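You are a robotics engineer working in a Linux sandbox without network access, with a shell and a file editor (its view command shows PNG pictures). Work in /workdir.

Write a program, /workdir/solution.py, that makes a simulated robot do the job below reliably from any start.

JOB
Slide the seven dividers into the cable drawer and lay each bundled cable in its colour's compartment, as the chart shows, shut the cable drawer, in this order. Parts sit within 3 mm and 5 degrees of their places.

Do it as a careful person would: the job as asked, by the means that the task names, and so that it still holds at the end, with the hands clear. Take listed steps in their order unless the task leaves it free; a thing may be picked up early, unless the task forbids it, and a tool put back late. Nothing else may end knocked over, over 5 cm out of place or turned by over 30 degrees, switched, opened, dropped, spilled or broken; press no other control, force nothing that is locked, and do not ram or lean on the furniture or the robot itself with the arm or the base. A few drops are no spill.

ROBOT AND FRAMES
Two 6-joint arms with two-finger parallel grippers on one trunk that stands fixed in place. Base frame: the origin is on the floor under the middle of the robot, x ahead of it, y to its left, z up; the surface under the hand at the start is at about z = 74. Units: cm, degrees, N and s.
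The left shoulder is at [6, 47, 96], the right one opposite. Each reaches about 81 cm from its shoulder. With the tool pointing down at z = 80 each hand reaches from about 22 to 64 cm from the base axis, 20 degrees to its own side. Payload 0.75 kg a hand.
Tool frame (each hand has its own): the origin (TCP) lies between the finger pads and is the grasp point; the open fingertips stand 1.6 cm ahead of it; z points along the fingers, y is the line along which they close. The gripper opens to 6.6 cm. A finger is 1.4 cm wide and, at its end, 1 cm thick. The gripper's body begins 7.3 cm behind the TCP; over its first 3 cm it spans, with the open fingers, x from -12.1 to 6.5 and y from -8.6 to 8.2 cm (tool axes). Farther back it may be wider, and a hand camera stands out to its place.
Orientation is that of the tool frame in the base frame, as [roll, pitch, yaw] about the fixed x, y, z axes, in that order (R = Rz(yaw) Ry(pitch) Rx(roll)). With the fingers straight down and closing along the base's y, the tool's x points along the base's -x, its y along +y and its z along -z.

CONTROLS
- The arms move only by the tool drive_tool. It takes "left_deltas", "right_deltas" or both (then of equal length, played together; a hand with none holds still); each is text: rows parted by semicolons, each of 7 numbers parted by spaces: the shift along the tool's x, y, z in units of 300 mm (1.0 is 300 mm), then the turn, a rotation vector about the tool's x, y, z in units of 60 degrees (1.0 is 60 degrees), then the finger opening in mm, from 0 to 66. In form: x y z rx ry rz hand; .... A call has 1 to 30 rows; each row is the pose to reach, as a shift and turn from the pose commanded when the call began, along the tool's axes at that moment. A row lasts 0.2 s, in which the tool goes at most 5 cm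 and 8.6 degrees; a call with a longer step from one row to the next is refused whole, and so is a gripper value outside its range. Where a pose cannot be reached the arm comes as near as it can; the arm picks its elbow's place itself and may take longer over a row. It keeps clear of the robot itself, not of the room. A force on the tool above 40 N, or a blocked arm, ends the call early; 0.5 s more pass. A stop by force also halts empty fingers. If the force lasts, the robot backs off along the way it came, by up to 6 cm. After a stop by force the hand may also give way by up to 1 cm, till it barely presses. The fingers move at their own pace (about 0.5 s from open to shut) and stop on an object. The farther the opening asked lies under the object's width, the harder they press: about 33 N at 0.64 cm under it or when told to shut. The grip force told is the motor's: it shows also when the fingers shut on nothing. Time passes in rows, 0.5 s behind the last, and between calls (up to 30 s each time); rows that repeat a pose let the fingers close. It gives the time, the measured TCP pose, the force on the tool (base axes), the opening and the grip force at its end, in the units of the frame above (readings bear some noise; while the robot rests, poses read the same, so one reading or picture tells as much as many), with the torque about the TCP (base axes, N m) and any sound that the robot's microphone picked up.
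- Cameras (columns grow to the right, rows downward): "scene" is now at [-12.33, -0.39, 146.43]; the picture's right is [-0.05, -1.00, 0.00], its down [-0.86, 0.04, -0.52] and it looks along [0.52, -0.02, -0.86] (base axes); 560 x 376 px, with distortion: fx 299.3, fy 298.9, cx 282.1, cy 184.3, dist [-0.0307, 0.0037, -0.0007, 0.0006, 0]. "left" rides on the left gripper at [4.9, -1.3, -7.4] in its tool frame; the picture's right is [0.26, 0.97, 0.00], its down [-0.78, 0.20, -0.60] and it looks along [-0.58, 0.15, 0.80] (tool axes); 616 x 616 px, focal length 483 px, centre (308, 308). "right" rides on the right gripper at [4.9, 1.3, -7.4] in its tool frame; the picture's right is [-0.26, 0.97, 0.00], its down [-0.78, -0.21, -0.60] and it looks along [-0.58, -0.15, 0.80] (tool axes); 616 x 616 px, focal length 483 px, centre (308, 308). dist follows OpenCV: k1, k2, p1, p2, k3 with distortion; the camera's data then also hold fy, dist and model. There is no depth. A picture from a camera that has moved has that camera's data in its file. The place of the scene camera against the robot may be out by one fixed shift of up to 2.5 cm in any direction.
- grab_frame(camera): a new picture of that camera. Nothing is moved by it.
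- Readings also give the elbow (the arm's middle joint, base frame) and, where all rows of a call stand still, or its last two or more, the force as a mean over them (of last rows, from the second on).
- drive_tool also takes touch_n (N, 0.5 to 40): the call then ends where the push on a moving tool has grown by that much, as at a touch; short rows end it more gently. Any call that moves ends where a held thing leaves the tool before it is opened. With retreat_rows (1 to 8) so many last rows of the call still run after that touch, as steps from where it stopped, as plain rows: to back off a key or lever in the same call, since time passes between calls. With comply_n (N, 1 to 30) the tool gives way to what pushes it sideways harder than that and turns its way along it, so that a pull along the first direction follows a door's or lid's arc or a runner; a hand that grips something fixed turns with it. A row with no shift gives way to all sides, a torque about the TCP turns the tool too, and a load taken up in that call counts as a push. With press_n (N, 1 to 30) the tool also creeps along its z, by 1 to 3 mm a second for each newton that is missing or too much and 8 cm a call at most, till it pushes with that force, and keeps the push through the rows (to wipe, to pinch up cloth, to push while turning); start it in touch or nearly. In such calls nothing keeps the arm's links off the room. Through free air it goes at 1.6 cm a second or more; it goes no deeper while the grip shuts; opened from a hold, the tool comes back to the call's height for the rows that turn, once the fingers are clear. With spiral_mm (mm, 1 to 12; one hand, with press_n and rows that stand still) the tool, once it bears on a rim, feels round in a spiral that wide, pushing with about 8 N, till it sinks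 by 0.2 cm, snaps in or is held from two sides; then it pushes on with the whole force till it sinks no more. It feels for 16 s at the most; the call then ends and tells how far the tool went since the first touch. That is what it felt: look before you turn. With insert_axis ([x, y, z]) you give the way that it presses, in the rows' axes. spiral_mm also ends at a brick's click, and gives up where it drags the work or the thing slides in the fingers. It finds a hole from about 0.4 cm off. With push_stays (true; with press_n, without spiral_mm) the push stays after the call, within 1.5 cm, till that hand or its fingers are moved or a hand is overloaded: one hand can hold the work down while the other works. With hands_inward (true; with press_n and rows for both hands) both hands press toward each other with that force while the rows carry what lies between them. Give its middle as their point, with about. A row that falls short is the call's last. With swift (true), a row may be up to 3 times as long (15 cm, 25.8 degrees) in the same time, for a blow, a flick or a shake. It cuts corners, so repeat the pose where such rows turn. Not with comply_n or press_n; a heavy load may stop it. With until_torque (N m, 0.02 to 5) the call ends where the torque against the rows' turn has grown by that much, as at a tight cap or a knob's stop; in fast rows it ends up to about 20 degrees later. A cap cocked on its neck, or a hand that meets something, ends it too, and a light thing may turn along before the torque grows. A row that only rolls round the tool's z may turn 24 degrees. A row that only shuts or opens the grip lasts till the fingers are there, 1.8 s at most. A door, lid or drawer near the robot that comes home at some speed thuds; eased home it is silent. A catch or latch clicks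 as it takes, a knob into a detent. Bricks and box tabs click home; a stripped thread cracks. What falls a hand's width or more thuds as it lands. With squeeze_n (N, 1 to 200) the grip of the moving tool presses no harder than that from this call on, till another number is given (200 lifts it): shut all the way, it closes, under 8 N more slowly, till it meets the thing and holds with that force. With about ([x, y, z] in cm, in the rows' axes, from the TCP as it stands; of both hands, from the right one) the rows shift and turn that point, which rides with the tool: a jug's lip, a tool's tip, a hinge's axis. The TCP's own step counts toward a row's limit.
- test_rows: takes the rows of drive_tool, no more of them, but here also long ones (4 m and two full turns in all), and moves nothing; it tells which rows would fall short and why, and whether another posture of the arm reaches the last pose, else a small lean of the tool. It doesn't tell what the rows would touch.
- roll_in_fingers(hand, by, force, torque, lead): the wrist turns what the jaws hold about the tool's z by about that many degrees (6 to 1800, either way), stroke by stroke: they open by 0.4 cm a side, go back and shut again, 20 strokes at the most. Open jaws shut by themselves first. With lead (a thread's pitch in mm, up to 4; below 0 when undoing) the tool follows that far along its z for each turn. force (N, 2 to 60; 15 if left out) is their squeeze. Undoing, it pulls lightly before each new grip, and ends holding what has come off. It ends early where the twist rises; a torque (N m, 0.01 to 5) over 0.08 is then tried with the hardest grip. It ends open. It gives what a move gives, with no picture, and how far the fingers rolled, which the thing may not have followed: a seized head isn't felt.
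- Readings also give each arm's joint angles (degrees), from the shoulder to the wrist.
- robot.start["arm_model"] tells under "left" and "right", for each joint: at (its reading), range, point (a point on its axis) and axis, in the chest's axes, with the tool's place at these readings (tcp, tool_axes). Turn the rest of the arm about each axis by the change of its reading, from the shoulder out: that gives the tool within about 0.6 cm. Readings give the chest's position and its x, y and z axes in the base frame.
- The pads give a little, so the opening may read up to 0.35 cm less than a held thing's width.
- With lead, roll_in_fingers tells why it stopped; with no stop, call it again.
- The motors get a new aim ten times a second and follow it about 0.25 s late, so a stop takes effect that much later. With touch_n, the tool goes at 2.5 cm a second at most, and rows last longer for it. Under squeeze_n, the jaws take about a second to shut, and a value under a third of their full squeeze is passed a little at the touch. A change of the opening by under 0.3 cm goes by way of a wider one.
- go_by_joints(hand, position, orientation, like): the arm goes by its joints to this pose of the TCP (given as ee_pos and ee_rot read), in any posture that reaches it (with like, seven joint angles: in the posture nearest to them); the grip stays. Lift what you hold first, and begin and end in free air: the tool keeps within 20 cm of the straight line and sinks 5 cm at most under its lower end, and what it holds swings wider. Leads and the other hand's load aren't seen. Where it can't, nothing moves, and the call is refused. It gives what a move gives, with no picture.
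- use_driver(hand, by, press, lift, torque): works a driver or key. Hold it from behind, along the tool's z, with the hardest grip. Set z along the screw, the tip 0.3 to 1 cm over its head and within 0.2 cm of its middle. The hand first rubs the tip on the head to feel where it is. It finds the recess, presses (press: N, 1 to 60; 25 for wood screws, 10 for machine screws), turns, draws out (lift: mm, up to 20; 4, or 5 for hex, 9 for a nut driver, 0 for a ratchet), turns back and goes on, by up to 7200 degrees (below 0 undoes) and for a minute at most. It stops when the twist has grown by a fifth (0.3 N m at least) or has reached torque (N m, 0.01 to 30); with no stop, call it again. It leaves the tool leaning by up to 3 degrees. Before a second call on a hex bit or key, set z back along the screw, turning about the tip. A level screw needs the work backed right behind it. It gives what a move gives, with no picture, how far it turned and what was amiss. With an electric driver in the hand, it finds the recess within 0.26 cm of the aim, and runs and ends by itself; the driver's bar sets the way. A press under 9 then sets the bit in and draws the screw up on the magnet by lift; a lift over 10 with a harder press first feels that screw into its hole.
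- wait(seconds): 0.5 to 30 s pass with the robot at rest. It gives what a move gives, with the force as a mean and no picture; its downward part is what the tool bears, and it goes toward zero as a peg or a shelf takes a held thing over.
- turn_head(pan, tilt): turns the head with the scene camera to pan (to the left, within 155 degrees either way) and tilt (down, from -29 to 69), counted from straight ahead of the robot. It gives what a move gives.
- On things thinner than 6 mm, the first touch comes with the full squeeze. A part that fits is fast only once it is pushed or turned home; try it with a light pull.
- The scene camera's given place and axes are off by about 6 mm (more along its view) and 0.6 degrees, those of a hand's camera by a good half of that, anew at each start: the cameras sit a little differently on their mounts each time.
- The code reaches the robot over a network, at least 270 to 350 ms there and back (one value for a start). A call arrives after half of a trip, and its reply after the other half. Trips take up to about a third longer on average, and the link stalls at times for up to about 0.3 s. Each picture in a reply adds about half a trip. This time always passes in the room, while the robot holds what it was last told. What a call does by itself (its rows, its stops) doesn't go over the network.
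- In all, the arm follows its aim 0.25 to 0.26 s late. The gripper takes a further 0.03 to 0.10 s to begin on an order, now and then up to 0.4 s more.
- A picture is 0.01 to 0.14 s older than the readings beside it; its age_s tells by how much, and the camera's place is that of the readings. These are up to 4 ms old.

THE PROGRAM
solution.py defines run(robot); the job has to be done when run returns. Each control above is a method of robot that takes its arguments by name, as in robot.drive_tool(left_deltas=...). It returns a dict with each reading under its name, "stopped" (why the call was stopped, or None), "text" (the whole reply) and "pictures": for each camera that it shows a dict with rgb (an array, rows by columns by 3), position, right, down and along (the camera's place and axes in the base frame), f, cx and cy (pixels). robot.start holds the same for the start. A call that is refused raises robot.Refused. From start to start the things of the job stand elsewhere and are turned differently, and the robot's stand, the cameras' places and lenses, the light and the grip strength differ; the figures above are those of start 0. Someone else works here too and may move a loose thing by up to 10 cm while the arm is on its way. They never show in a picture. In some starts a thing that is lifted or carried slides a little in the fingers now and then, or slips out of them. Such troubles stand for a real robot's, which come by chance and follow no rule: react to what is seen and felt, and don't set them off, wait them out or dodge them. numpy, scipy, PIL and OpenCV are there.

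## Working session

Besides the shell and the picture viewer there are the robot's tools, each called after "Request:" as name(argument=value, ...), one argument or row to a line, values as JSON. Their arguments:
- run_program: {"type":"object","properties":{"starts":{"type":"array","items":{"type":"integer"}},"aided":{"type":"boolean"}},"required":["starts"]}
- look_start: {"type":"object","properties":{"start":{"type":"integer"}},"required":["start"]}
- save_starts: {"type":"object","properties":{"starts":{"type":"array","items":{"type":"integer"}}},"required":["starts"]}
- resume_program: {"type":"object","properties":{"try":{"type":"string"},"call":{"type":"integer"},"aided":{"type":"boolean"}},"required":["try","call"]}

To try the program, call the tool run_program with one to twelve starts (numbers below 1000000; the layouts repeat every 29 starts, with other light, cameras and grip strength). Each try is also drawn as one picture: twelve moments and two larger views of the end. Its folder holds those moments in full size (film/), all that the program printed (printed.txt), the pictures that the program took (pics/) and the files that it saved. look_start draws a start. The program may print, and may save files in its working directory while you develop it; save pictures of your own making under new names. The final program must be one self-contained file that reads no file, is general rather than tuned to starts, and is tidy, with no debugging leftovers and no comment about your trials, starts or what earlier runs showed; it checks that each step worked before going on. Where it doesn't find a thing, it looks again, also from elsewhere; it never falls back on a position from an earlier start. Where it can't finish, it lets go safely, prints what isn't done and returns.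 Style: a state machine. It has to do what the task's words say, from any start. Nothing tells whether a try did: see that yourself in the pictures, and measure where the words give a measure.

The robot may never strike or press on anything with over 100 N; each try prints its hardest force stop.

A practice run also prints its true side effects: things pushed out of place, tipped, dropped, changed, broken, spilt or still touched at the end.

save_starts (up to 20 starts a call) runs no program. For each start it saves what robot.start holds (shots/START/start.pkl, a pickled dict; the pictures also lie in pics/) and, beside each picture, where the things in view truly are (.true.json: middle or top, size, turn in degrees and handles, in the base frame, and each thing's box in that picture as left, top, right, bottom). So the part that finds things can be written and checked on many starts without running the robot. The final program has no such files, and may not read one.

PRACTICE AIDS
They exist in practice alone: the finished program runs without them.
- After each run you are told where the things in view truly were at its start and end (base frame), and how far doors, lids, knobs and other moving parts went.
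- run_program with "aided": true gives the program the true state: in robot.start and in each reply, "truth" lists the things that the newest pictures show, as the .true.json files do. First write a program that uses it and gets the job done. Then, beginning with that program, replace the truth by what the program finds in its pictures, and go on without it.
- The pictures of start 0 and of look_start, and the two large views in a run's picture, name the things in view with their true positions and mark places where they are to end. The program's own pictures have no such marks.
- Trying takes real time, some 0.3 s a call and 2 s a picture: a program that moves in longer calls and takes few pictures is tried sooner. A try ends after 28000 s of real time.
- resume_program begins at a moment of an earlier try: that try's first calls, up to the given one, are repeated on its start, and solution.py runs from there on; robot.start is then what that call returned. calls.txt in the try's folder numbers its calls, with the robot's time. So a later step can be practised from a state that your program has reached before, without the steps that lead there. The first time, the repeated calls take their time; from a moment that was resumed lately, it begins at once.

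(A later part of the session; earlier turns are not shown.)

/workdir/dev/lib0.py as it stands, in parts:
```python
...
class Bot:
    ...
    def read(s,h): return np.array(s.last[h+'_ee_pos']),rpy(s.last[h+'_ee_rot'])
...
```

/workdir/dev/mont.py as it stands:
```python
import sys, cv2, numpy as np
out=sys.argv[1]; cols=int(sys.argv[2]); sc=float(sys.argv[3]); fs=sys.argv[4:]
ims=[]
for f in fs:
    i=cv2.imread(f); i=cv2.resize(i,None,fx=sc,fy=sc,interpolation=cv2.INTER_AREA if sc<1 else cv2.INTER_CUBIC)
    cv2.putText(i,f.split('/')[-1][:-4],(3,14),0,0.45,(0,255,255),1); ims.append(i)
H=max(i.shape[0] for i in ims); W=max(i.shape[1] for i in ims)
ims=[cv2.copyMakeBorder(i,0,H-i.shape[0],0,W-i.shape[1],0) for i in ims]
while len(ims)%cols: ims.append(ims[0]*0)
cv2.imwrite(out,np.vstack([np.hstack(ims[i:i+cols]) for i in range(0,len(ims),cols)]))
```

```bash
cd /workdir && ls && cat src/a_head.py src/b_kin.py && cat solution.py | tail -80
```

```text
dev
pics
runs
shots
solution.py
src
start0
"""Fit seven dividers into the cable drawer, sort eight cables into it and shut it.

Lengths are in cm and angles in degrees; poses are 4x4 matrices.  A hand's pose is that of the
point midway between its fingertips, with the tool's axes.
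"""
import cv2
import numpy as np
from scipy.optimize import linear_sum_assignment
from scipy.spatial.transform import Rotation


# ------------------------------------------------------------------ geometry

def turn(axis, angle):
    return Rotation.from_euler(axis, angle, degrees=True).as_matrix()


def pose(position=(0, 0, 0), rotation=None):
    T = np.eye(4)
    T[:3, 3] = position
    if rotation is not None:
        T[:3, :3] = rotation
    return T


def inverse(T):
    return pose(-T[:3, :3].T @ T[:3, 3], T[:3, :3].T)


def apply(T, points):
    return np.asarray(points, float) @ T[:3, :3].T + T[:3, 3]


def to_vector(T):
    """Shift and rotation vector of a pose."""
    return np.r_[T[:3, 3], Rotation.from_matrix(T[:3, :3]).as_rotvec(degrees=True)]


def from_vector(v):
    return pose(v[:3], Rotation.from_rotvec(np.array(v[3:]), degrees=True).as_matrix())


def shifted(T, by):
    return pose(by) @ T


def blend(A, B, part):
    return A @ from_vector(part * to_vector(inverse(A) @ B))


def wrap(angle, period=360.0):
    return (angle + period / 2) % period - period / 2


def heading(v):
    return float(np.degrees(np.arctan2(v[1], v[0])))


def attitude(yaw=0.0, lean=0.0, roll=0.0):
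    """Fingers down, then leant so that they point ahead, rolled to the left, and yawed."""
    return turn('z', yaw) @ turn('x', roll) @ turn('y', 180 - lean)


# ------------------------------------------------------------------ kinematics

UPPER_ARM, FOREARM, WRIST_TO_TCP, TCP_TO_TIP = 30.59, 30.0, 19.97, 1.6
ELBOW_OFFSET = 11.23
SHOULDERS = {'left': np.array([6.0, 47.0, 96.0]), 'right': np.array([6.0, -47.0, 96.0])}
JOINT_SIGNS = {'left': np.array([-1, 1, 1, -1, 1, -1]), 'right': np.ones(6)}
JOINT_LOW = np.array([-172, -100, 14, -172, -102, -172])
JOINT_HIGH = np.array([172, 68.5, 175, 172, 123, 172])


def forward(side, q):
    """The fingertips' pose at these joint angles."""
    waist, upper, fore = turn('z', q[0]), turn('y', q[1] + ELBOW_OFFSET), turn('y', q[1] + q[2])
    R = waist @ fore @ Rotation.from_euler('ZYZ', q[3:], degrees=True).as_matrix()
    wrist = SHOULDERS[side] + waist @ (UPPER_ARM * upper[:, 2] + FOREARM * fore[:, 2])
    return pose(wrist + (WRIST_TO_TCP + TCP_TO_TIP) * R[:, 2], R)


def postures(side, T):
    """The joint angles, within their ranges, that give this pose: none, one or two wrist branches."""
    w = T[:3, 3] - (WRIST_TO_TCP + TCP_TO_TIP) * T[:3, 2] - SHOULDERS[side]
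    d = np.linalg.norm(w)
    if not 5 < d < UPPER_ARM + FOREARM:
        return []
    slope = np.degrees(np.arccos(w[2] / d))
    upper = slope - np.degrees(np.arccos((UPPER_ARM ** 2 + d * d - FOREARM ** 2) / (2 * UPPER_ARM * d)))
    fore = slope + np.degrees(np.arccos((FOREARM ** 2 + d * d - UPPER_ARM ** 2) / (2 * FOREARM * d)))
    M = (turn('z', heading(w)) @ turn('y', fore)).T @ T[:3, :3]
    arm = [heading(w), upper - ELBOW_OFFSET, fore - upper + ELBOW_OFFSET]
    roll, spin = heading(M[:, 2]), heading([-M[2, 0], M[2, 1]])
    bend = np.degrees(np.arccos(np.clip(M[2, 2], -1, 1)))
    both = [np.array(arm + [roll, bend, spin]), np.array(arm + [wrap(roll + 180), -bend, wrap(spin + 180)])]
    return [q for q in both if (q > JOINT_LOW).all() and (q < JOINT_HIGH).all()]


def nearest_posture(side, T, like):
    return min(postures(side, T), key=lambda q: np.abs(q - like).sum(), default=None)


SHOULDERS = {'left': np.array([6.0, 47.0, 96.0]), 'right': np.array([6.0, -47.0, 96.0])}
JOINT_SIGNS = {'left': np.array([-1, 1, 1, -1, 1, -1]), 'right': np.ones(6)}
JOINT_LOW = np.array([-172, -100, 14, -172, -102, -172])
JOINT_HIGH = np.array([172, 68.5, 175, 172, 123, 172])


def forward(side, q):
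    """The fingertips' pose at these joint angles."""
    waist, upper, fore = turn('z', q[0]), turn('y', q[1] + ELBOW_OFFSET), turn('y', q[1] + q[2])
    R = waist @ fore @ Rotation.from_euler('ZYZ', q[3:], degrees=True).as_matrix()
    wrist = SHOULDERS[side] + waist @ (UPPER_ARM * upper[:, 2] + FOREARM * fore[:, 2])
    return pose(wrist + (WRIST_TO_TCP + TCP_TO_TIP) * R[:, 2], R)


def postures(side, T):
    """The joint angles, within their ranges, that give this pose: none, one or two wrist branches."""
    w = T[:3, 3] - (WRIST_TO_TCP + TCP_TO_TIP) * T[:3, 2] - SHOULDERS[side]
    d = np.linalg.norm(w)
    if not 5 < d < UPPER_ARM + FOREARM:
        return []
    slope = np.degrees(np.arccos(w[2] / d))
    upper = slope - np.degrees(np.arccos((UPPER_ARM ** 2 + d * d - FOREARM ** 2) / (2 * UPPER_ARM * d)))
    fore = slope + np.degrees(np.arccos((FOREARM ** 2 + d * d - UPPER_ARM ** 2) / (2 * FOREARM * d)))
    M = (turn('z', heading(w)) @ turn('y', fore)).T @ T[:3, :3]
    arm = [heading(w), upper - ELBOW_OFFSET, fore - upper + ELBOW_OFFSET]
    roll, spin = heading(M[:, 2]), heading([-M[2, 0], M[2, 1]])
    bend = np.degrees(np.arccos(np.clip(M[2, 2], -1, 1)))
    both = [np.array(arm + [roll, bend, spin]), np.array(arm + [wrap(roll + 180), -bend, wrap(spin + 180)])]
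    return [q for q in both if (q > JOINT_LOW).all() and (q < JOINT_HIGH).all()]


def nearest_posture(side, T, like):
    return min(postures(side, T), key=lambda q: np.abs(q - like).sum(), default=None)


import pickle
LOG=[]
class A:
    def __init__(s,robot,side): s.r=robot; s.side=side; s.last=robot.start; s.gap=66
    def q(s): return np.array(s.last[s.side+'_joint angles'])[[0,1,3,4,5,6]]*JOINT_SIGNS[s.side]
    def T(s): return pose(s.last[s.side+'_ee_pos'],turn('xyz',s.last[s.side+'_ee_rot']))@pose([0,0,1.6])
    def jump(s,T,like=None):
        q=nearest_posture(s.side,T,s.q() if like is None else like); t0=s.last['time']
        C=T@pose([0,0,-1.6]); j=q*JOINT_SIGNS[s.side]
        s.last=s.r.go_by_joints(hand=s.side,position=C[:3,3].tolist(),orientation=Rotation.from_matrix(C[:3,:3]).as_euler('xyz',degrees=True).tolist(),like=np.insert(j,2,0).tolist())
        s.aim=T; s.qa=q; print('jump',q.round(),(s.q()-q).round(1),round(s.last['time']-t0,1),s.last['stopped'])
    def line(s,T,hold=1):
        v=to_vector(inverse(s.aim)@T); n=int(max(1,np.ceil(np.linalg.norm(v[:3])/2.5),np.ceil(np.linalg.norm(v[3:])/6)))
        O=pose([0,0,-1.6]); rows=[to_vector(inverse(s.aim@O)@blend(s.aim,T,min(1,k/n))@O)/[30,30,30,60,60,60] for k in range(1,n+1+hold)]
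        s.last=s.r.drive_tool(**{s.side+'_deltas':';'.join(' '.join('%.6f'%x for x in r)+' %g'%s.gap for r in rows)})
        s.aim=T; s.qa=nearest_posture(s.side,T,s.qa)
        if 'out of reach' in s.last['text'] or s.last['stopped']: print('PROBLEM',s.last['text'][-600:])
    def pic(s,tag):
        r=s.r.grab_frame(camera=s.side); LOG.append(dict(tag=tag,cam=s.side,pic=r['pictures'][s.side],last={k:v for k,v in s.last.items() if k not in('pictures',)},truth=None))
def run(robot):
    t=robot.start['truth']; t=t if isinstance(t,list) else t['things']
    D=[x for x in t if x['name']=='cable drawer'][0]['centre']
    L,R=A(robot,'left'),A(robot,'right'); rng=np.random.default_rng(1); ST={}
    L.jump(pose([28,42,100],attitude())); R.jump(pose([28,-42,100],attitude()))
    for a,sg in((R,1),(L,-1)):
        def P(x,y,z,yaw=0,lean=0,roll=0): return pose([x,y,z],attitude(sg*yaw,lean,sg*roll))
        y0=D[1]-sg*17; y1=np.clip(D[1]+sg*17,*((-99,-2) if sg>0 else (2,99))); x=D[0]-3
        Ts=[P(x-8,y0,95,0,10),P(x,y0,86,0,0),P(x,y0,86,0,40),P(x,(y0+y1)/2,86,0,40),P(x,y1,86,0,40),P(x,y1,92,0,40),P(x,y1,86,0,40),P(x,y1-3*sg,86,0,40),P(x,y1,86,0,40),P(x-3,y1,86,0,40),P(x,y1,86,0,40),
            P(x-10,y1,90,0,30),P(x-14,y0,90,0,10),P(x-18,y0-8*sg,90,25,5),P(x-5,y0,88,60,10),P(x-8,y1,88,-35,30),P(x-4,y0,88,0,20,20),P(x-10,y0,100,0,0)]
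        for i,T in enumerate(Ts):
            if not postures(a.side,T): print('skip',i); continue
            if i in(0,2,12,13,14,15,16,17): a.jump(T,[0,0,90,0,60,0])
            else: a.line(T)
            a.pic(i)
        T=P(x,(y0+y1)/2,88,0,40); a.jump(T,[0,0,90,0,60,0]); q0=a.qa; S=[(a.qa,a.q(),a.T(),a.last[a.side+'_force'],1)]
        d=np.zeros(6)
        for k in range(40):
            d=.8*d+rng.normal(size=6)*[.4,.7,.7,.6,.6,.6]*(rng.random()<.85); h=1 if k<25 else 4
            a.line(forward(a.side,q0+d),h); S.append((a.qa,a.q(),a.T(),a.last[a.side+'_force'],h))
        ST[a.side]=S
        if sg>0:
            a.jump(pose([31,-42,90],attitude(0,40)),[0,0,150,0,-30,0]); a.pic('rack')
            a.jump(T,[0,0,90,0,60,0])
        a.jump(pose([28,-42*sg,100],attitude()),[0,0,90,0,60,0])
    pickle.dump(LOG,open('log.pkl','wb')); pickle.dump((ST,D),open('st.pkl','wb'))
```

View /workdir/start0/pics/000_scene.png

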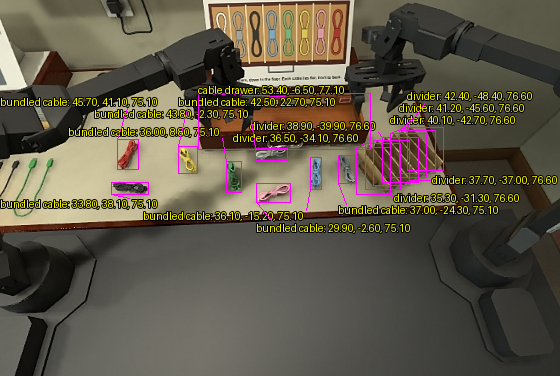

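```bash
cd /workdir && ls runs runs/006_start0/pics | head -120; cat dev/ba1.py; cat dev/lab.py
```

```text
runs:
002_start1
004_start0
005_start0
006_start0
007_start0
007_start12
007_start3
007_start9

runs/006_start0/pics:
000_left.json
000_left.png
000_right.json
000_right.png
000_scene.json
000_scene.png
004_right.json
004_right.png
008_right.json
008_right.png
012_right.json
012_right.png
014_right.json
014_right.png
015_scene.json
015_scene.png
017_scene.json
017_scene.png
019_right.json
019_right.png
020_scene.json
020_scene.png
026_right.json
026_right.png
027_scene.json
027_scene.png
029_left.json
029_left.png
034_right.json
034_right.png
035_scene.json
035_scene.png
039_right.json
039_right.png
040_scene.json
040_scene.png
041_left.json
041_left.png
import sys; sys.path.insert(0,'dev')
from lab import *
from scipy.optimize import least_squares
from scipy.sparse import lil_matrix
ims=pickle.load(open('dev/ims.pkl','rb'))
P0=dict(p=5.92,lw=3.586,lh=1.83,lz=77.1,xb=60.6,tb=.5,zb=78.65,zf=74.95,sw=.5,ch=.2,xo=61.7,zw=79.1,yi=23.6,yo=24.4,zs=79.1,xf=46.8,xpi=46.3,xpo=44.7,zp=80.4,zpb=74.3,yp=25.4,xc=61.8,zco=80.7,zc=82.2,yc=26.0)
try: P0=pickle.load(open('dev/P.pkl','rb'))
except Exception: pass
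YC=-6.5
class O:
    def __init__(s,d): s.__dict__.update(d)
def model(d):
    m=O(d); E=[]; B=[]
    def e(n,a,b): E.append((n,np.array(a)+[0,YC,0],np.array(b)+[0,YC,0]))
    def box(x0,x1,y0,y1,z0,z1): B.append(([x0,min(y0,y1)+YC,z0],[x1,max(y0,y1)+YC,z1]))
    for k in range(8):
        y=(3.5-k)*m.p; a=y-m.p/2+m.sw/2; b=y+m.p/2-m.sw/2
        for s in(-1,1):
            e('label',(m.xb,y-m.lw/2,m.lz+s*m.lh/2),(m.xb,y+m.lw/2,m.lz+s*m.lh/2))
            e('label',(m.xb,y+s*m.lw/2,m.lz-m.lh/2),(m.xb,y+s*m.lw/2,m.lz+m.lh/2))
        e('foot',(m.xb,a,m.zf),(m.xb,b,m.zf))
        e('btop',(m.xb,a+.3,m.zb),(m.xb,b-.3,m.zb)); e('btop2',(m.xb+m.tb,a+.3,m.zb),(m.xb+m.tb,b-.3,m.zb))
        if k<7: e('slot',(m.xb,a,m.zf),(m.xb,a,m.zb-.5))
        if k>0: e('slot',(m.xb,b,m.zf),(m.xb,b,m.zb-.5))
        box(m.xb,m.xb+m.tb,a,b,m.zf,m.zb); box(m.xpi,m.xf,a,b,m.zf,m.zb)
    e('wall',(m.xo,-m.yi,m.zw),(m.xo,m.yi,m.zw)); box(m.xb+m.tb,m.xo,-m.yi,m.yi,m.zf,m.zw)
    e('wall_in',(m.xb+m.tb,-m.yi,m.zw),(m.xb+m.tb,m.yi,m.zw))
    for s in(-1,1):
        e('side_in',(m.xpi,s*m.yi,m.zs),(m.xb,s*m.yi,m.zs)); e('side_out',(m.xpi,s*m.yo,m.zs),(m.xb,s*m.yo,m.zs))
        e('side_foot',(m.xf,s*m.yi,m.zf),(m.xb,s*m.yi,m.zf))
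        box(m.xpi,m.xo,s*m.yi,s*m.yo,m.zf-.5,m.zs)
        e('panel_end',(m.xpo,s*m.yp,m.zp),(m.xpi,s*m.yp,m.zp)); e('panel_end',(m.xpo,s*m.yp,m.zp),(m.xpo,s*m.yp,m.zpb))
        e('cab_end',(m.xc,s*m.yc,m.zc),(m.xc,s*m.yc,74.3)); e('cab_side',(m.xc,s*m.yc,m.zc),(m.xc+12,s*m.yc,m.zc))
    e('panel_in',(m.xpi,-m.yp,m.zp),(m.xpi,m.yp,m.zp)); e('panel_out',(m.xpo,-m.yp,m.zp),(m.xpo,m.yp,m.zp)); e('panel_bot',(m.xpo,-m.yp,m.zpb),(m.xpo,m.yp,m.zpb))
    box(m.xpo,m.xpi,-m.yp,m.yp,m.zpb,m.zp); box(m.xpi,m.xo,-m.yi,m.yi,m.zf-.5,m.zf)
    e('cab_open',(m.xc,-m.yi,m.zco),(m.xc,m.yi,m.zco)); e('cab_top',(m.xc,-m.yc,m.zc),(m.xc,m.yc,m.zc))
    box(m.xc,m.xc+18,-m.yc,m.yc,74,m.zc)
    return E,B
def proj(R,t,P):
    d=(P-t)@R
    return 308+483.1*d[...,:2]/d[...,2:]
def visible(t,P,B):
    lo=np.array([b[0] for b in B])+.02; hi=np.array([b[1] for b in B])-.02
    d=(P-t)[:,None]+1e-9
    a=(lo-t)/d; b=(hi-t)/d
    n=np.minimum(a,b).max(2); f=np.maximum(a,b).min(2)
    return ~((n<f)&(n<1)&(f>0)).any(1)
def fmask(im):
    l=im['l']; h=l['cam']; g=l['last'][h+'_finger_gap']/2; sy=1 if h=='right' else -1
    c=np.array([4.9,1.3*sy,-7.4]); R=np.array([[-.26*sy,.97,0],[-.78,-.21*sy,-.6],[-.58,-.15*sy,.8]]).T
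    m=np.zeros((616,616),np.uint8)
    for s in(-1,1):
        P=np.array([[.55,s*g,1.6],[-.55,s*g,1.6],[.55,s*(g+.3),1.6],[-.55,s*(g+.3),1.6],[-4,s*(g+.7),-5],[1.9,s*(g+.7),-4],[1.9,s*(g+2.8),-4],[1.1,s*(g+1.6),-1]])
        cv2.fillConvexPoly(m,cv2.convexHull(proj(R,c,P).astype(np.int32)),1)
    return cv2.dilate(m,np.ones((41,41),np.uint8))
def measure(im,E,B,rad):
    f=im['f']; R,t=im['R1'],im['t1']; out=[]
    for i,(n,a,b) in enumerate(E):
        L=np.linalg.norm(b-a); u=(np.arange(max(3,int(L/.4)))+.5)/max(3,int(L/.4)); u=.08+.84*u
        P=a+u[:,None]*(b-a); z=(P-t)@R[:,2]
        uv=proj(R,t,P); ok=(z>2)&(uv>8).all(1)&(uv<607).all(1)
        ok[ok]=(im['mask'][uv[ok,1].astype(int),uv[ok,0].astype(int)]==0)&visible(t,P[ok],B)
        if ok.sum()<2: continue
        P,uv,u=P[ok],uv[ok],u[ok]; T=proj(R,t,P+.01*(b-a)/L)-uv; T/=np.linalg.norm(T,axis=1,keepdims=True); N=T[:,::-1]*[1,-1]
        r=rad*3 if n in("panel_end","cab_end") and rad>2 else rad
        s=np.arange(-r-1,r+1.01,.25); X=uv[:,None]+s[None,:,None]*N[:,None]
        v=sum(cv2.remap(f,*(X+k*T[:,None]).astype(np.float32).transpose(2,0,1),cv2.INTER_LINEAR) for k in(-3,-1.5,0,1.5,3))/5
        g=np.linalg.norm(v[:,4:]-v[:,:-4],axis=2); j=g.argmax(1)
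        for k in range(len(P)):
            if 1<j[k]<g.shape[1]-2 and g[k,j[k]]>.05:
                y0,y1,y2=g[k,j[k]-2:j[k]+3:2]; o=s[j[k]+2]+.5*.5*(y0-y2)/(y0-2*y1+y2-1e-9)
                out.append((i,u[k],*(uv[k]+o*N[k]),*N[k]))
    return np.array(out)
keys=list(P0); fixed=('xb','lz','p')
free=[k for k in keys if k not in fixed]
for im in ims:
    im['f']=np.log(cv2.GaussianBlur(im['l']['pic']['rgb'].astype(np.float32),(0,0),.6)+15); im['mask']=fmask(im)
ims=[im for im in ims if im['l']['tag']!='r' or im['name'] in('005_11','005_12')]
if __name__=='__main__':
  for rad in(3,2,2):
    E,B=model(P0); M=[measure(im,E,B,rad) for im in ims]
    def res(x,split=False):
        d=dict(P0); d.update(zip(free,x)); E,_=model(d); A=np.array([e[1] for e in E]); Bb=np.array([e[2] for e in E]); out=[]
        for j,(im,m) in enumerate(zip(ims,M)):
            y=x[len(free)+6*j:][:6]; i=m[:,0].astype(int)
            uv=proj(Rot.from_rotvec(y[:3]).as_matrix()@im['R1'],im['t1']+y[3:],A[i]+m[:,1:2]*(Bb[i]-A[i]))
            out.append(((uv-m[:,2:4])*m[:,4:]).sum(1))
        return out if split else np.concatenate(out+[(x[:len(free)]-x0[:len(free)])])
    x=x0=np.r_[[P0[k] for k in free],np.zeros(6*len(ims))]
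    for it in range(6):
        r=res(x)
        if it%3==0: J=np.stack([(res(x+1e-5*e)-r)/1e-5 for e in np.eye(len(x))],1)
        w=1/(1+(r/(rad/6))**2); x=x-np.linalg.solve((J.T*w)@J+1e-3*np.eye(len(x)),(J.T*w)@r)
    P0.update(zip(free,x))
    for j,im in enumerate(ims):
        y=x[len(free)+6*j:][:6]; im['R1']=Rot.from_rotvec(y[:3]).as_matrix()@im['R1']; im['t1']=im['t1']+y[3:]
  print({k:round(float(v),3) for k,v in P0.items()})
  rs=np.concatenate(res(x,True)); nm=np.array([E[int(i)][0] for m in M for i in m[:,0]])
  print({n:(int((nm==n).sum()),round(float(np.median(abs(rs[nm==n]))),2)) for n in sorted(set(nm.tolist()))})
  pickle.dump(P0,open('dev/P.pkl','wb')); pickle.dump([{k:v for k,v in im.items() if k not in('f','mask')} for im in ims],open('dev/ims.pkl','wb'))
  outs=[]; E,B=model(P0)
  for im in ims:
    print(im['name'],Rot.from_matrix(im['R1']@im['R'].T).as_rotvec(degrees=True).round(1),(im['t1']-im['t']).round(2),end=' | ')
    if im['name'] in('005_0','005_2','005_7','005_12','005_15','004_7'):
        o=im['l']['pic']['rgb'].copy()
        for n,a,b in E:
            P=np.linspace(a,b,int(np.linalg.norm(b-a)*4)+2); P=P[((P-im['t1'])@im['R1'][:,2]>2)&visible(im['t1'],P,B)]
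            for u,v in proj(im['R1'],im['t1'],P).round().astype(int):
                if 0<=u<616 and 0<=v<616 and not im['mask'][v,u]: o[v,u]=(0,255,0)
        outs.append(o)
  cv2.imwrite('dev/v.png',np.vstack([np.hstack(outs[:3]),np.hstack(outs[3:])])[...,::-1])
import sys; sys.path.insert(0,'dev')
from lib0 import *
import cv2
from scipy.ndimage import map_coordinates
NAMES=['white','grey','black','blue','green','yellow','pink','red']
def refine_quad(g,q):
    lines=[]
    c=q.mean(0)
    for i in range(4):
        a,b=q[i],q[(i+1)%4]; t=(b-a)/np.linalg.norm(b-a); n=np.array([t[1],-t[0]])
        if n@(a-c)<0: n=-n
        P=a+np.linspace(.15,.85,12)[:,None]*(b-a); s=np.arange(-2.5,2.6,.25)
        X=P[:,None]+s[None,:,None]*n
        v=map_coordinates(g,[X[...,1],X[...,0]],order=1,mode='nearest')
        d=np.clip(-(v[:,2:]-v[:,:-2]),0,None)**2
        o=(d*s[1:-1]).sum(1)/(d.sum(1)+1e-9)
        E=P+o[:,None]*n
        vx,vy,x0,y0=cv2.fitLine(E.astype(np.float32),cv2.DIST_HUBER,0,.01,.01).ravel()
        lines.append(np.array([vy,-vx,vx*y0-vy*x0]))
    out=[np.cross(lines[i-1],lines[i]) for i in range(4)]
    return np.array([p[:2]/p[2] for p in out])
def find_labels(rgb):
    f=cv2.GaussianBlur(rgb.astype(np.float32),(0,0),.6)
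    ratio=f[...,2]/(f[...,0]+4)
    m=((ratio>.55)&(f.max(2)>45)).astype(np.uint8)
    cs,hi=cv2.findContours(m,cv2.RETR_CCOMP,cv2.CHAIN_APPROX_NONE)
    out=[]
    for c,h in zip(cs,hi[0]):
        A=cv2.contourArea(c)
        if h[3]>=0 or not 250<A<12000: continue
        hull=cv2.convexHull(c)
        q=cv2.approxPolyDP(hull,.035*cv2.arcLength(hull,True),True)
        if len(q)!=4 or abs(cv2.contourArea(q)/A-1)>.15: continue
        q=q[:,0].astype(float)
        if q.min()<3 or q.max()>612: continue
        for _ in range(2): q=refine_quad(f[...,2],q)
        cc=q.mean(0); P=np.array([cc+.4*(p-cc) for p in q]+[cc]).round().astype(int)
        B=np.array([cc+.9*((q[i]+q[i-1])/2-cc) for i in range(4)]).round().astype(int)
        if P.min()<0 or P.max()>615 or B.min()<0 or B.max()>615: continue
        out.append((q,np.median(f[P[:,1],P[:,0]],0)/np.median(f[B[:,1],B[:,0]],0)))
    return out
REF=np.array([[1,1,1],[.65,.66,.7],[.17,.17,.18],[.45,.68,.98],[.4,.75,.5],[.95,.85,.35],[.95,.62,.78],[.78,.15,.15]])
if __name__=='__main__':
    for r in ['004','005']:
        L=pickle.load(open(f'runs/{r}_start0/log.pkl','rb'))
        for i,l in enumerate(L):
            if l['cam']=='scene': continue
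            o=find_labels(l['pic']['rgb'])
            print(r,i,l['tag'],[(NAMES[np.linalg.norm(REF-c,axis=1).argmin()],round(float(np.linalg.norm(REF-c,axis=1).min()),2)) for q,c in o])
```

```bash
cd /workdir && python dev/mont.py dev/m.png 3 0.8 runs/006_start0/pics/{008_right,012_right,014_right,026_right,039_right,041_left}.png
```

```text
(no output)
```

View /workdir/dev/m.png

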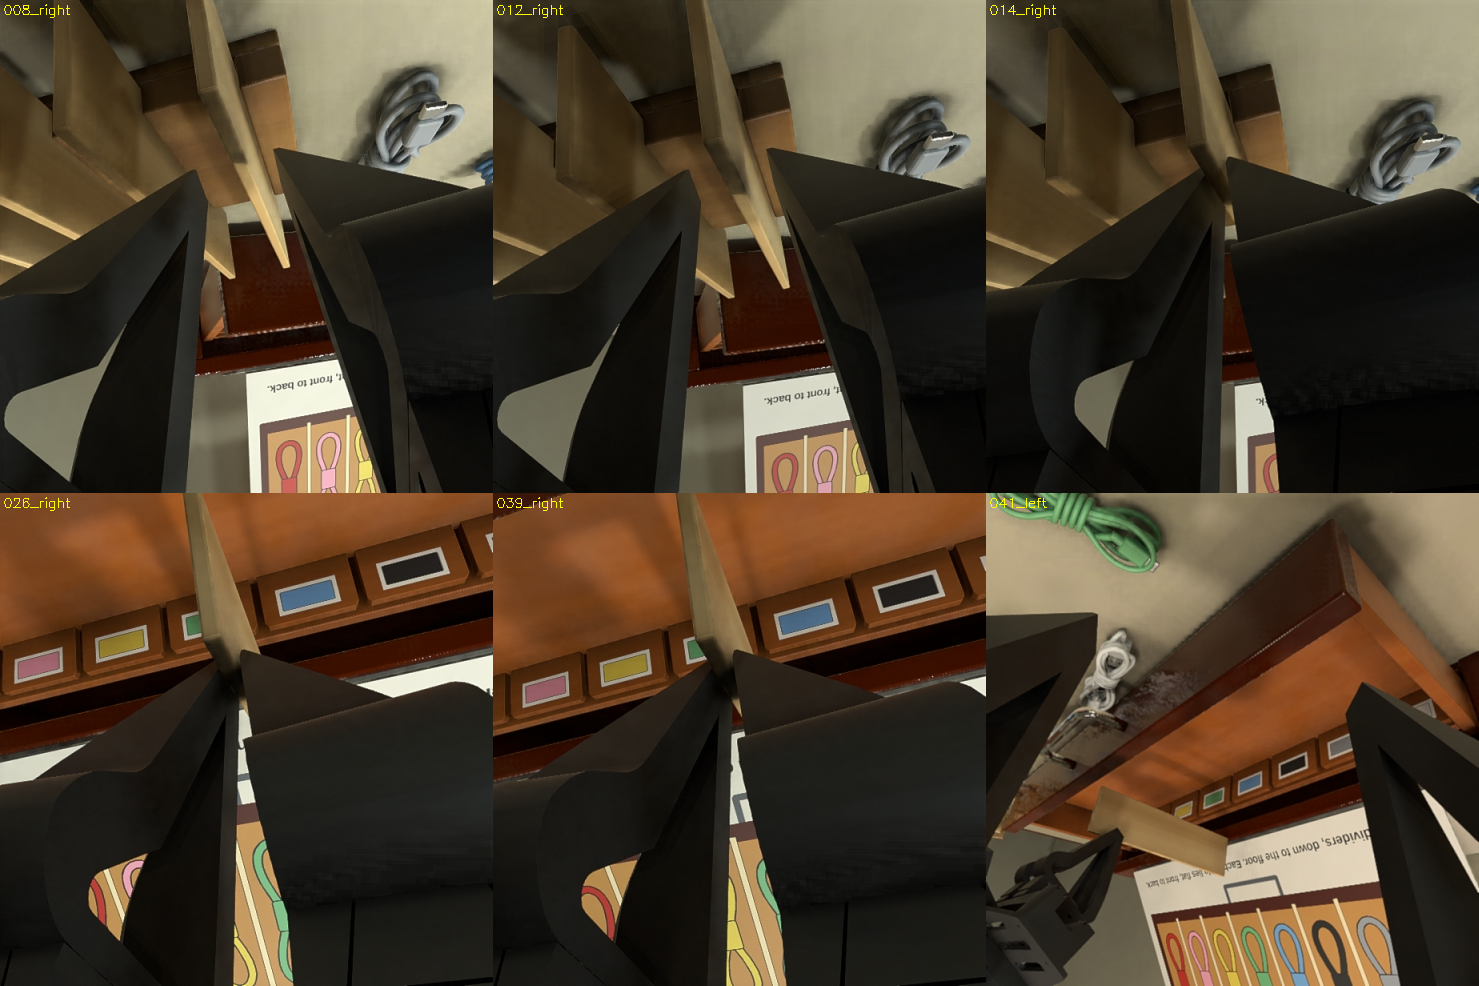

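```bash
cd /workdir && python - <<'E'
import pickle,numpy as np,json
L=pickle.load(open('runs/006_start0/log.pkl','rb'))
for l in L: print(l['tag'],l['cam'],[ (t['name'],t.get('centre'),t.get('turn'),{k:v for k,v in t.items() if k not in('name','centre','turn','box')}) for t in (l['truth'] if isinstance(l['truth'],list) else l['truth']['things']) if t['name']=='divider' and t['centre'][2]>77][:1] if l['truth'] else None)
print(open('shots/0/pics/000_scene.true.json').read()[:1500])
E
cat runs/007_start0/calls.txt | head -20
```

```text
 right []
 right []
 right []
 right []
 scene []
 scene [('divider', [35.1, -31.3, 81.6], None, {'size': [0.4, 14.9, 4.0], 'yaw': -67.0, 'tilt': 1, 'foot_top_z': [79.6, 83.6]})]
 right [('divider', [36.0, -31.3, 90.0], None, {'size': [0.4, 14.9, 4.0], 'yaw': -68.0, 'tilt': 3, 'foot_top_z': [87.8, 92.2]})]
 scene [('divider', [36.0, -31.3, 90.1], None, {'size': [0.4, 14.9, 4.0], 'yaw': -68.0, 'tilt': 3, 'foot_top_z': [87.8, 92.3]})]
 right [('divider', [55.6, -6.5, 86.3], None, {'size': [0.4, 14.9, 4.0], 'yaw': -90.0, 'tilt': 3, 'foot_top_z': [84.0, 88.6]})]
 scene [('divider', [55.6, -6.5, 86.3], None, {'size': [0.4, 14.9, 4.0], 'yaw': -90.0, 'tilt': 3, 'foot_top_z': [84.0, 88.6]})]
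 left [('divider', [55.6, -6.5, 86.2], None, {'size': [0.4, 14.9, 4.0], 'yaw': -90.0, 'tilt': 2, 'foot_top_z': [83.9, 88.5]})]
 right [('divider', [54.4, -6.5, 84.4], None, {'size': [0.4, 14.9, 4.0], 'yaw': -89.0, 'tilt': 3, 'foot_top_z': [82.1, 86.8]})]
 scene [('divider', [54.4, -6.5, 84.4], None, {'size': [0.4, 14.9, 4.0], 'yaw': -89.0, 'tilt': 3, 'foot_top_z': [82.1, 86.8]})]
 right [('divider', [54.6, -6.5, 85.1], None, {'size': [0.4, 14.9, 4.0], 'yaw': -91.0, 'tilt': 3, 'foot_top_z': [82.8, 87.5]})]
 scene [('divider', [54.6, -6.5, 85.1], None, {'size': [0.4, 14.9, 4.0], 'yaw': -91.0, 'tilt': 3, 'foot_top_z': [82.7, 87.5]})]
 left [('divider', [54.6, -6.5, 85.1], None, {'size': [0.4, 14.9, 4.0], 'yaw': -91.0, 'tilt': 3, 'foot_top_z': [82.7, 87.5]})]
{"time_s": 0.0, "things": [{"name": "divider", "centre": [35.3, -31.3, 76.6], "size": [0.4, 14.9, 4.0], "yaw": -68.0, "tilt": 0, "foot_top_z": [74.6, 78.6], "box": [356, 147, 390, 194]}, {"name": "divider", "centre": [36.5, -34.1, 76.6], "size": [0.4, 14.9, 4.0], "yaw": -68.0, "tilt": 0, "foot_top_z": [74.6, 78.6], "box": [365, 143, 400, 189]}, {"name": "divider", "centre": [37.7, -37.0, 76.6], "size": [0.4, 14.9, 4.0], "yaw": -68.0, "tilt": 0, "foot_top_z": [74.6, 78.6], "box": [373, 140, 409, 185]}, {"name": "divider", "centre": [38.9, -39.9, 76.6], "size": [0.4, 14.9, 4.0], "yaw": -68.0, "tilt": 0, "foot_top_z": [74.6, 78.6], "box": [382, 137, 418, 182]}, {"name": "divider", "centre": [40.1, -42.7, 76.6], "size": [0.4, 14.9, 4.0], "yaw": -68.0, "tilt": 0, "foot_top_z": [74.6, 78.6], "box": [390, 133, 426, 177]}, {"name": "divider", "centre": [41.2, -45.6, 76.6], "size": [0.4, 14.9, 4.0], "yaw": -68.0, "tilt": 0, "foot_top_z": [74.6, 78.6], "box": [399, 130, 435, 173]}, {"name": "divider", "centre": [42.4, -48.4, 76.6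], "size": [0.4, 14.9, 4.0], "yaw": -68.0, "tilt": 0, "foot_top_z": [74.6, 78.6], "box": [407, 127, 443, 170]}, {"name": "bundled cable", "centre": [43.8, -2.3, 75.1], "size": [10.1, 3.0, 2.3], "yaw": 103.0, "tilt": 0, "foot_top_z": [74.0, 76.3], "box": [255, 148, 287, 160]}, {"name": "bundled cable", "centre": [37.0, -24.3, 75.1], "size": [10.2, 3.1, 2.3], "yaw": 7.0, "tilt": 0, "foot_top_z": [74.0, 76.3], "box": [338, 155, 355, 183]}, {"name": "bundled cable"
1 2.1 s go_by_joints
2 3.8 s go_by_joints
3 5.5 s go_by_joints
4 5.9 s grab_frame
5 8.2 s drive_tool
6 8.5 s grab_frame
7 10.9 s go_by_joints
8 11.3 s grab_frame
9 13.6 s drive_tool
10 14.1 s grab_frame
11 16.3 s drive_tool
12 16.8 s grab_frame
13 18.7 s drive_tool
14 19.1 s grab_frame
15 20.9 s drive_tool
16 21.3 s grab_frame
17 23.2 s drive_tool
18 23.6 s grab_frame
19 25.3 s drive_tool
20 25.8 s grab_frame
```

```bash
cd /workdir && cat > dev/st.py <<'E'
import pickle,numpy as np,matplotlib
matplotlib.use('Agg'); import matplotlib.pyplot as plt
fig,ax=plt.subplots(6,4,figsize=(20,14))
for c,(s,side) in enumerate([(0,'right'),(0,'left'),(3,'right'),(9,'left')]):
    ST,D=pickle.load(open(f'runs/007_start{s}/st.pkl','rb')); S=ST[side]
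    qa=np.array([x[0] for x in S]); qr=np.array([x[1] for x in S])
    for j in range(6):
        ax[j,c].plot(qa[:,j],'k.-'); ax[j,c].plot(qr[:,j],'r.-'); ax[j,c].grid()
plt.tight_layout(); plt.savefig('dev/v.png',dpi=80)
E
python dev/st.py
```

```text
Traceback (most recent call last):
  File "/workdir/dev/st.py", line 1, in <module>
    import pickle,numpy as np,matplotlib
ModuleNotFoundError: No module named 'matplotlib'
```

```bash
cd /workdir && cat > dev/plot.py <<'E'
import numpy as np,cv2
def panel(series,w=480,h=180,title=''):
    im=np.full((h,w,3),255,np.uint8); allv=np.concatenate([np.asarray(s,float) for s in series]); lo,hi=allv.min(),allv.max()+1e-9
    cols=[(0,0,0),(0,0,255),(255,0,0),(0,160,0),(200,0,200)]
    for s,c in zip(series,cols):
        P=np.c_[np.linspace(8,w-8,len(s)),h-8-(np.asarray(s)-lo)/(hi-lo)*(h-24)].astype(np.int32)
        cv2.polylines(im,[P],False,c,1,cv2.LINE_AA)
        for p in P: cv2.circle(im,tuple(p.tolist()),2,c,-1)
    cv2.putText(im,'%s %.2f..%.2f'%(title,lo,hi),(4,12),0,.4,(0,0,0)); cv2.rectangle(im,(0,0),(w-1,h-1),(128,128,128))
    return im
def grid(rows,out='dev/v.png'): cv2.imwrite(out,np.vstack([np.hstack(r) for r in rows]))
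E
cat > dev/st.py <<'E'
import pickle,numpy as np,sys; sys.path.insert(0,'dev')
from plot import *
rows=[[] for _ in range(6)]
for c,(s,side) in enumerate([(0,'right'),(0,'left'),(3,'right'),(9,'left')]):
    ST,D=pickle.load(open(f'runs/007_start{s}/st.pkl','rb')); S=ST[side]
    qa=np.array([x[0] for x in S]); qr=np.array([x[1] for x in S])
    for j in range(6): rows[j].append(panel([qa[:,j],qr[:,j]],title='%d %s q%d'%(s,side,j+1)))
grid(rows)
E
python dev/st.py
```

```text
(no output)
```

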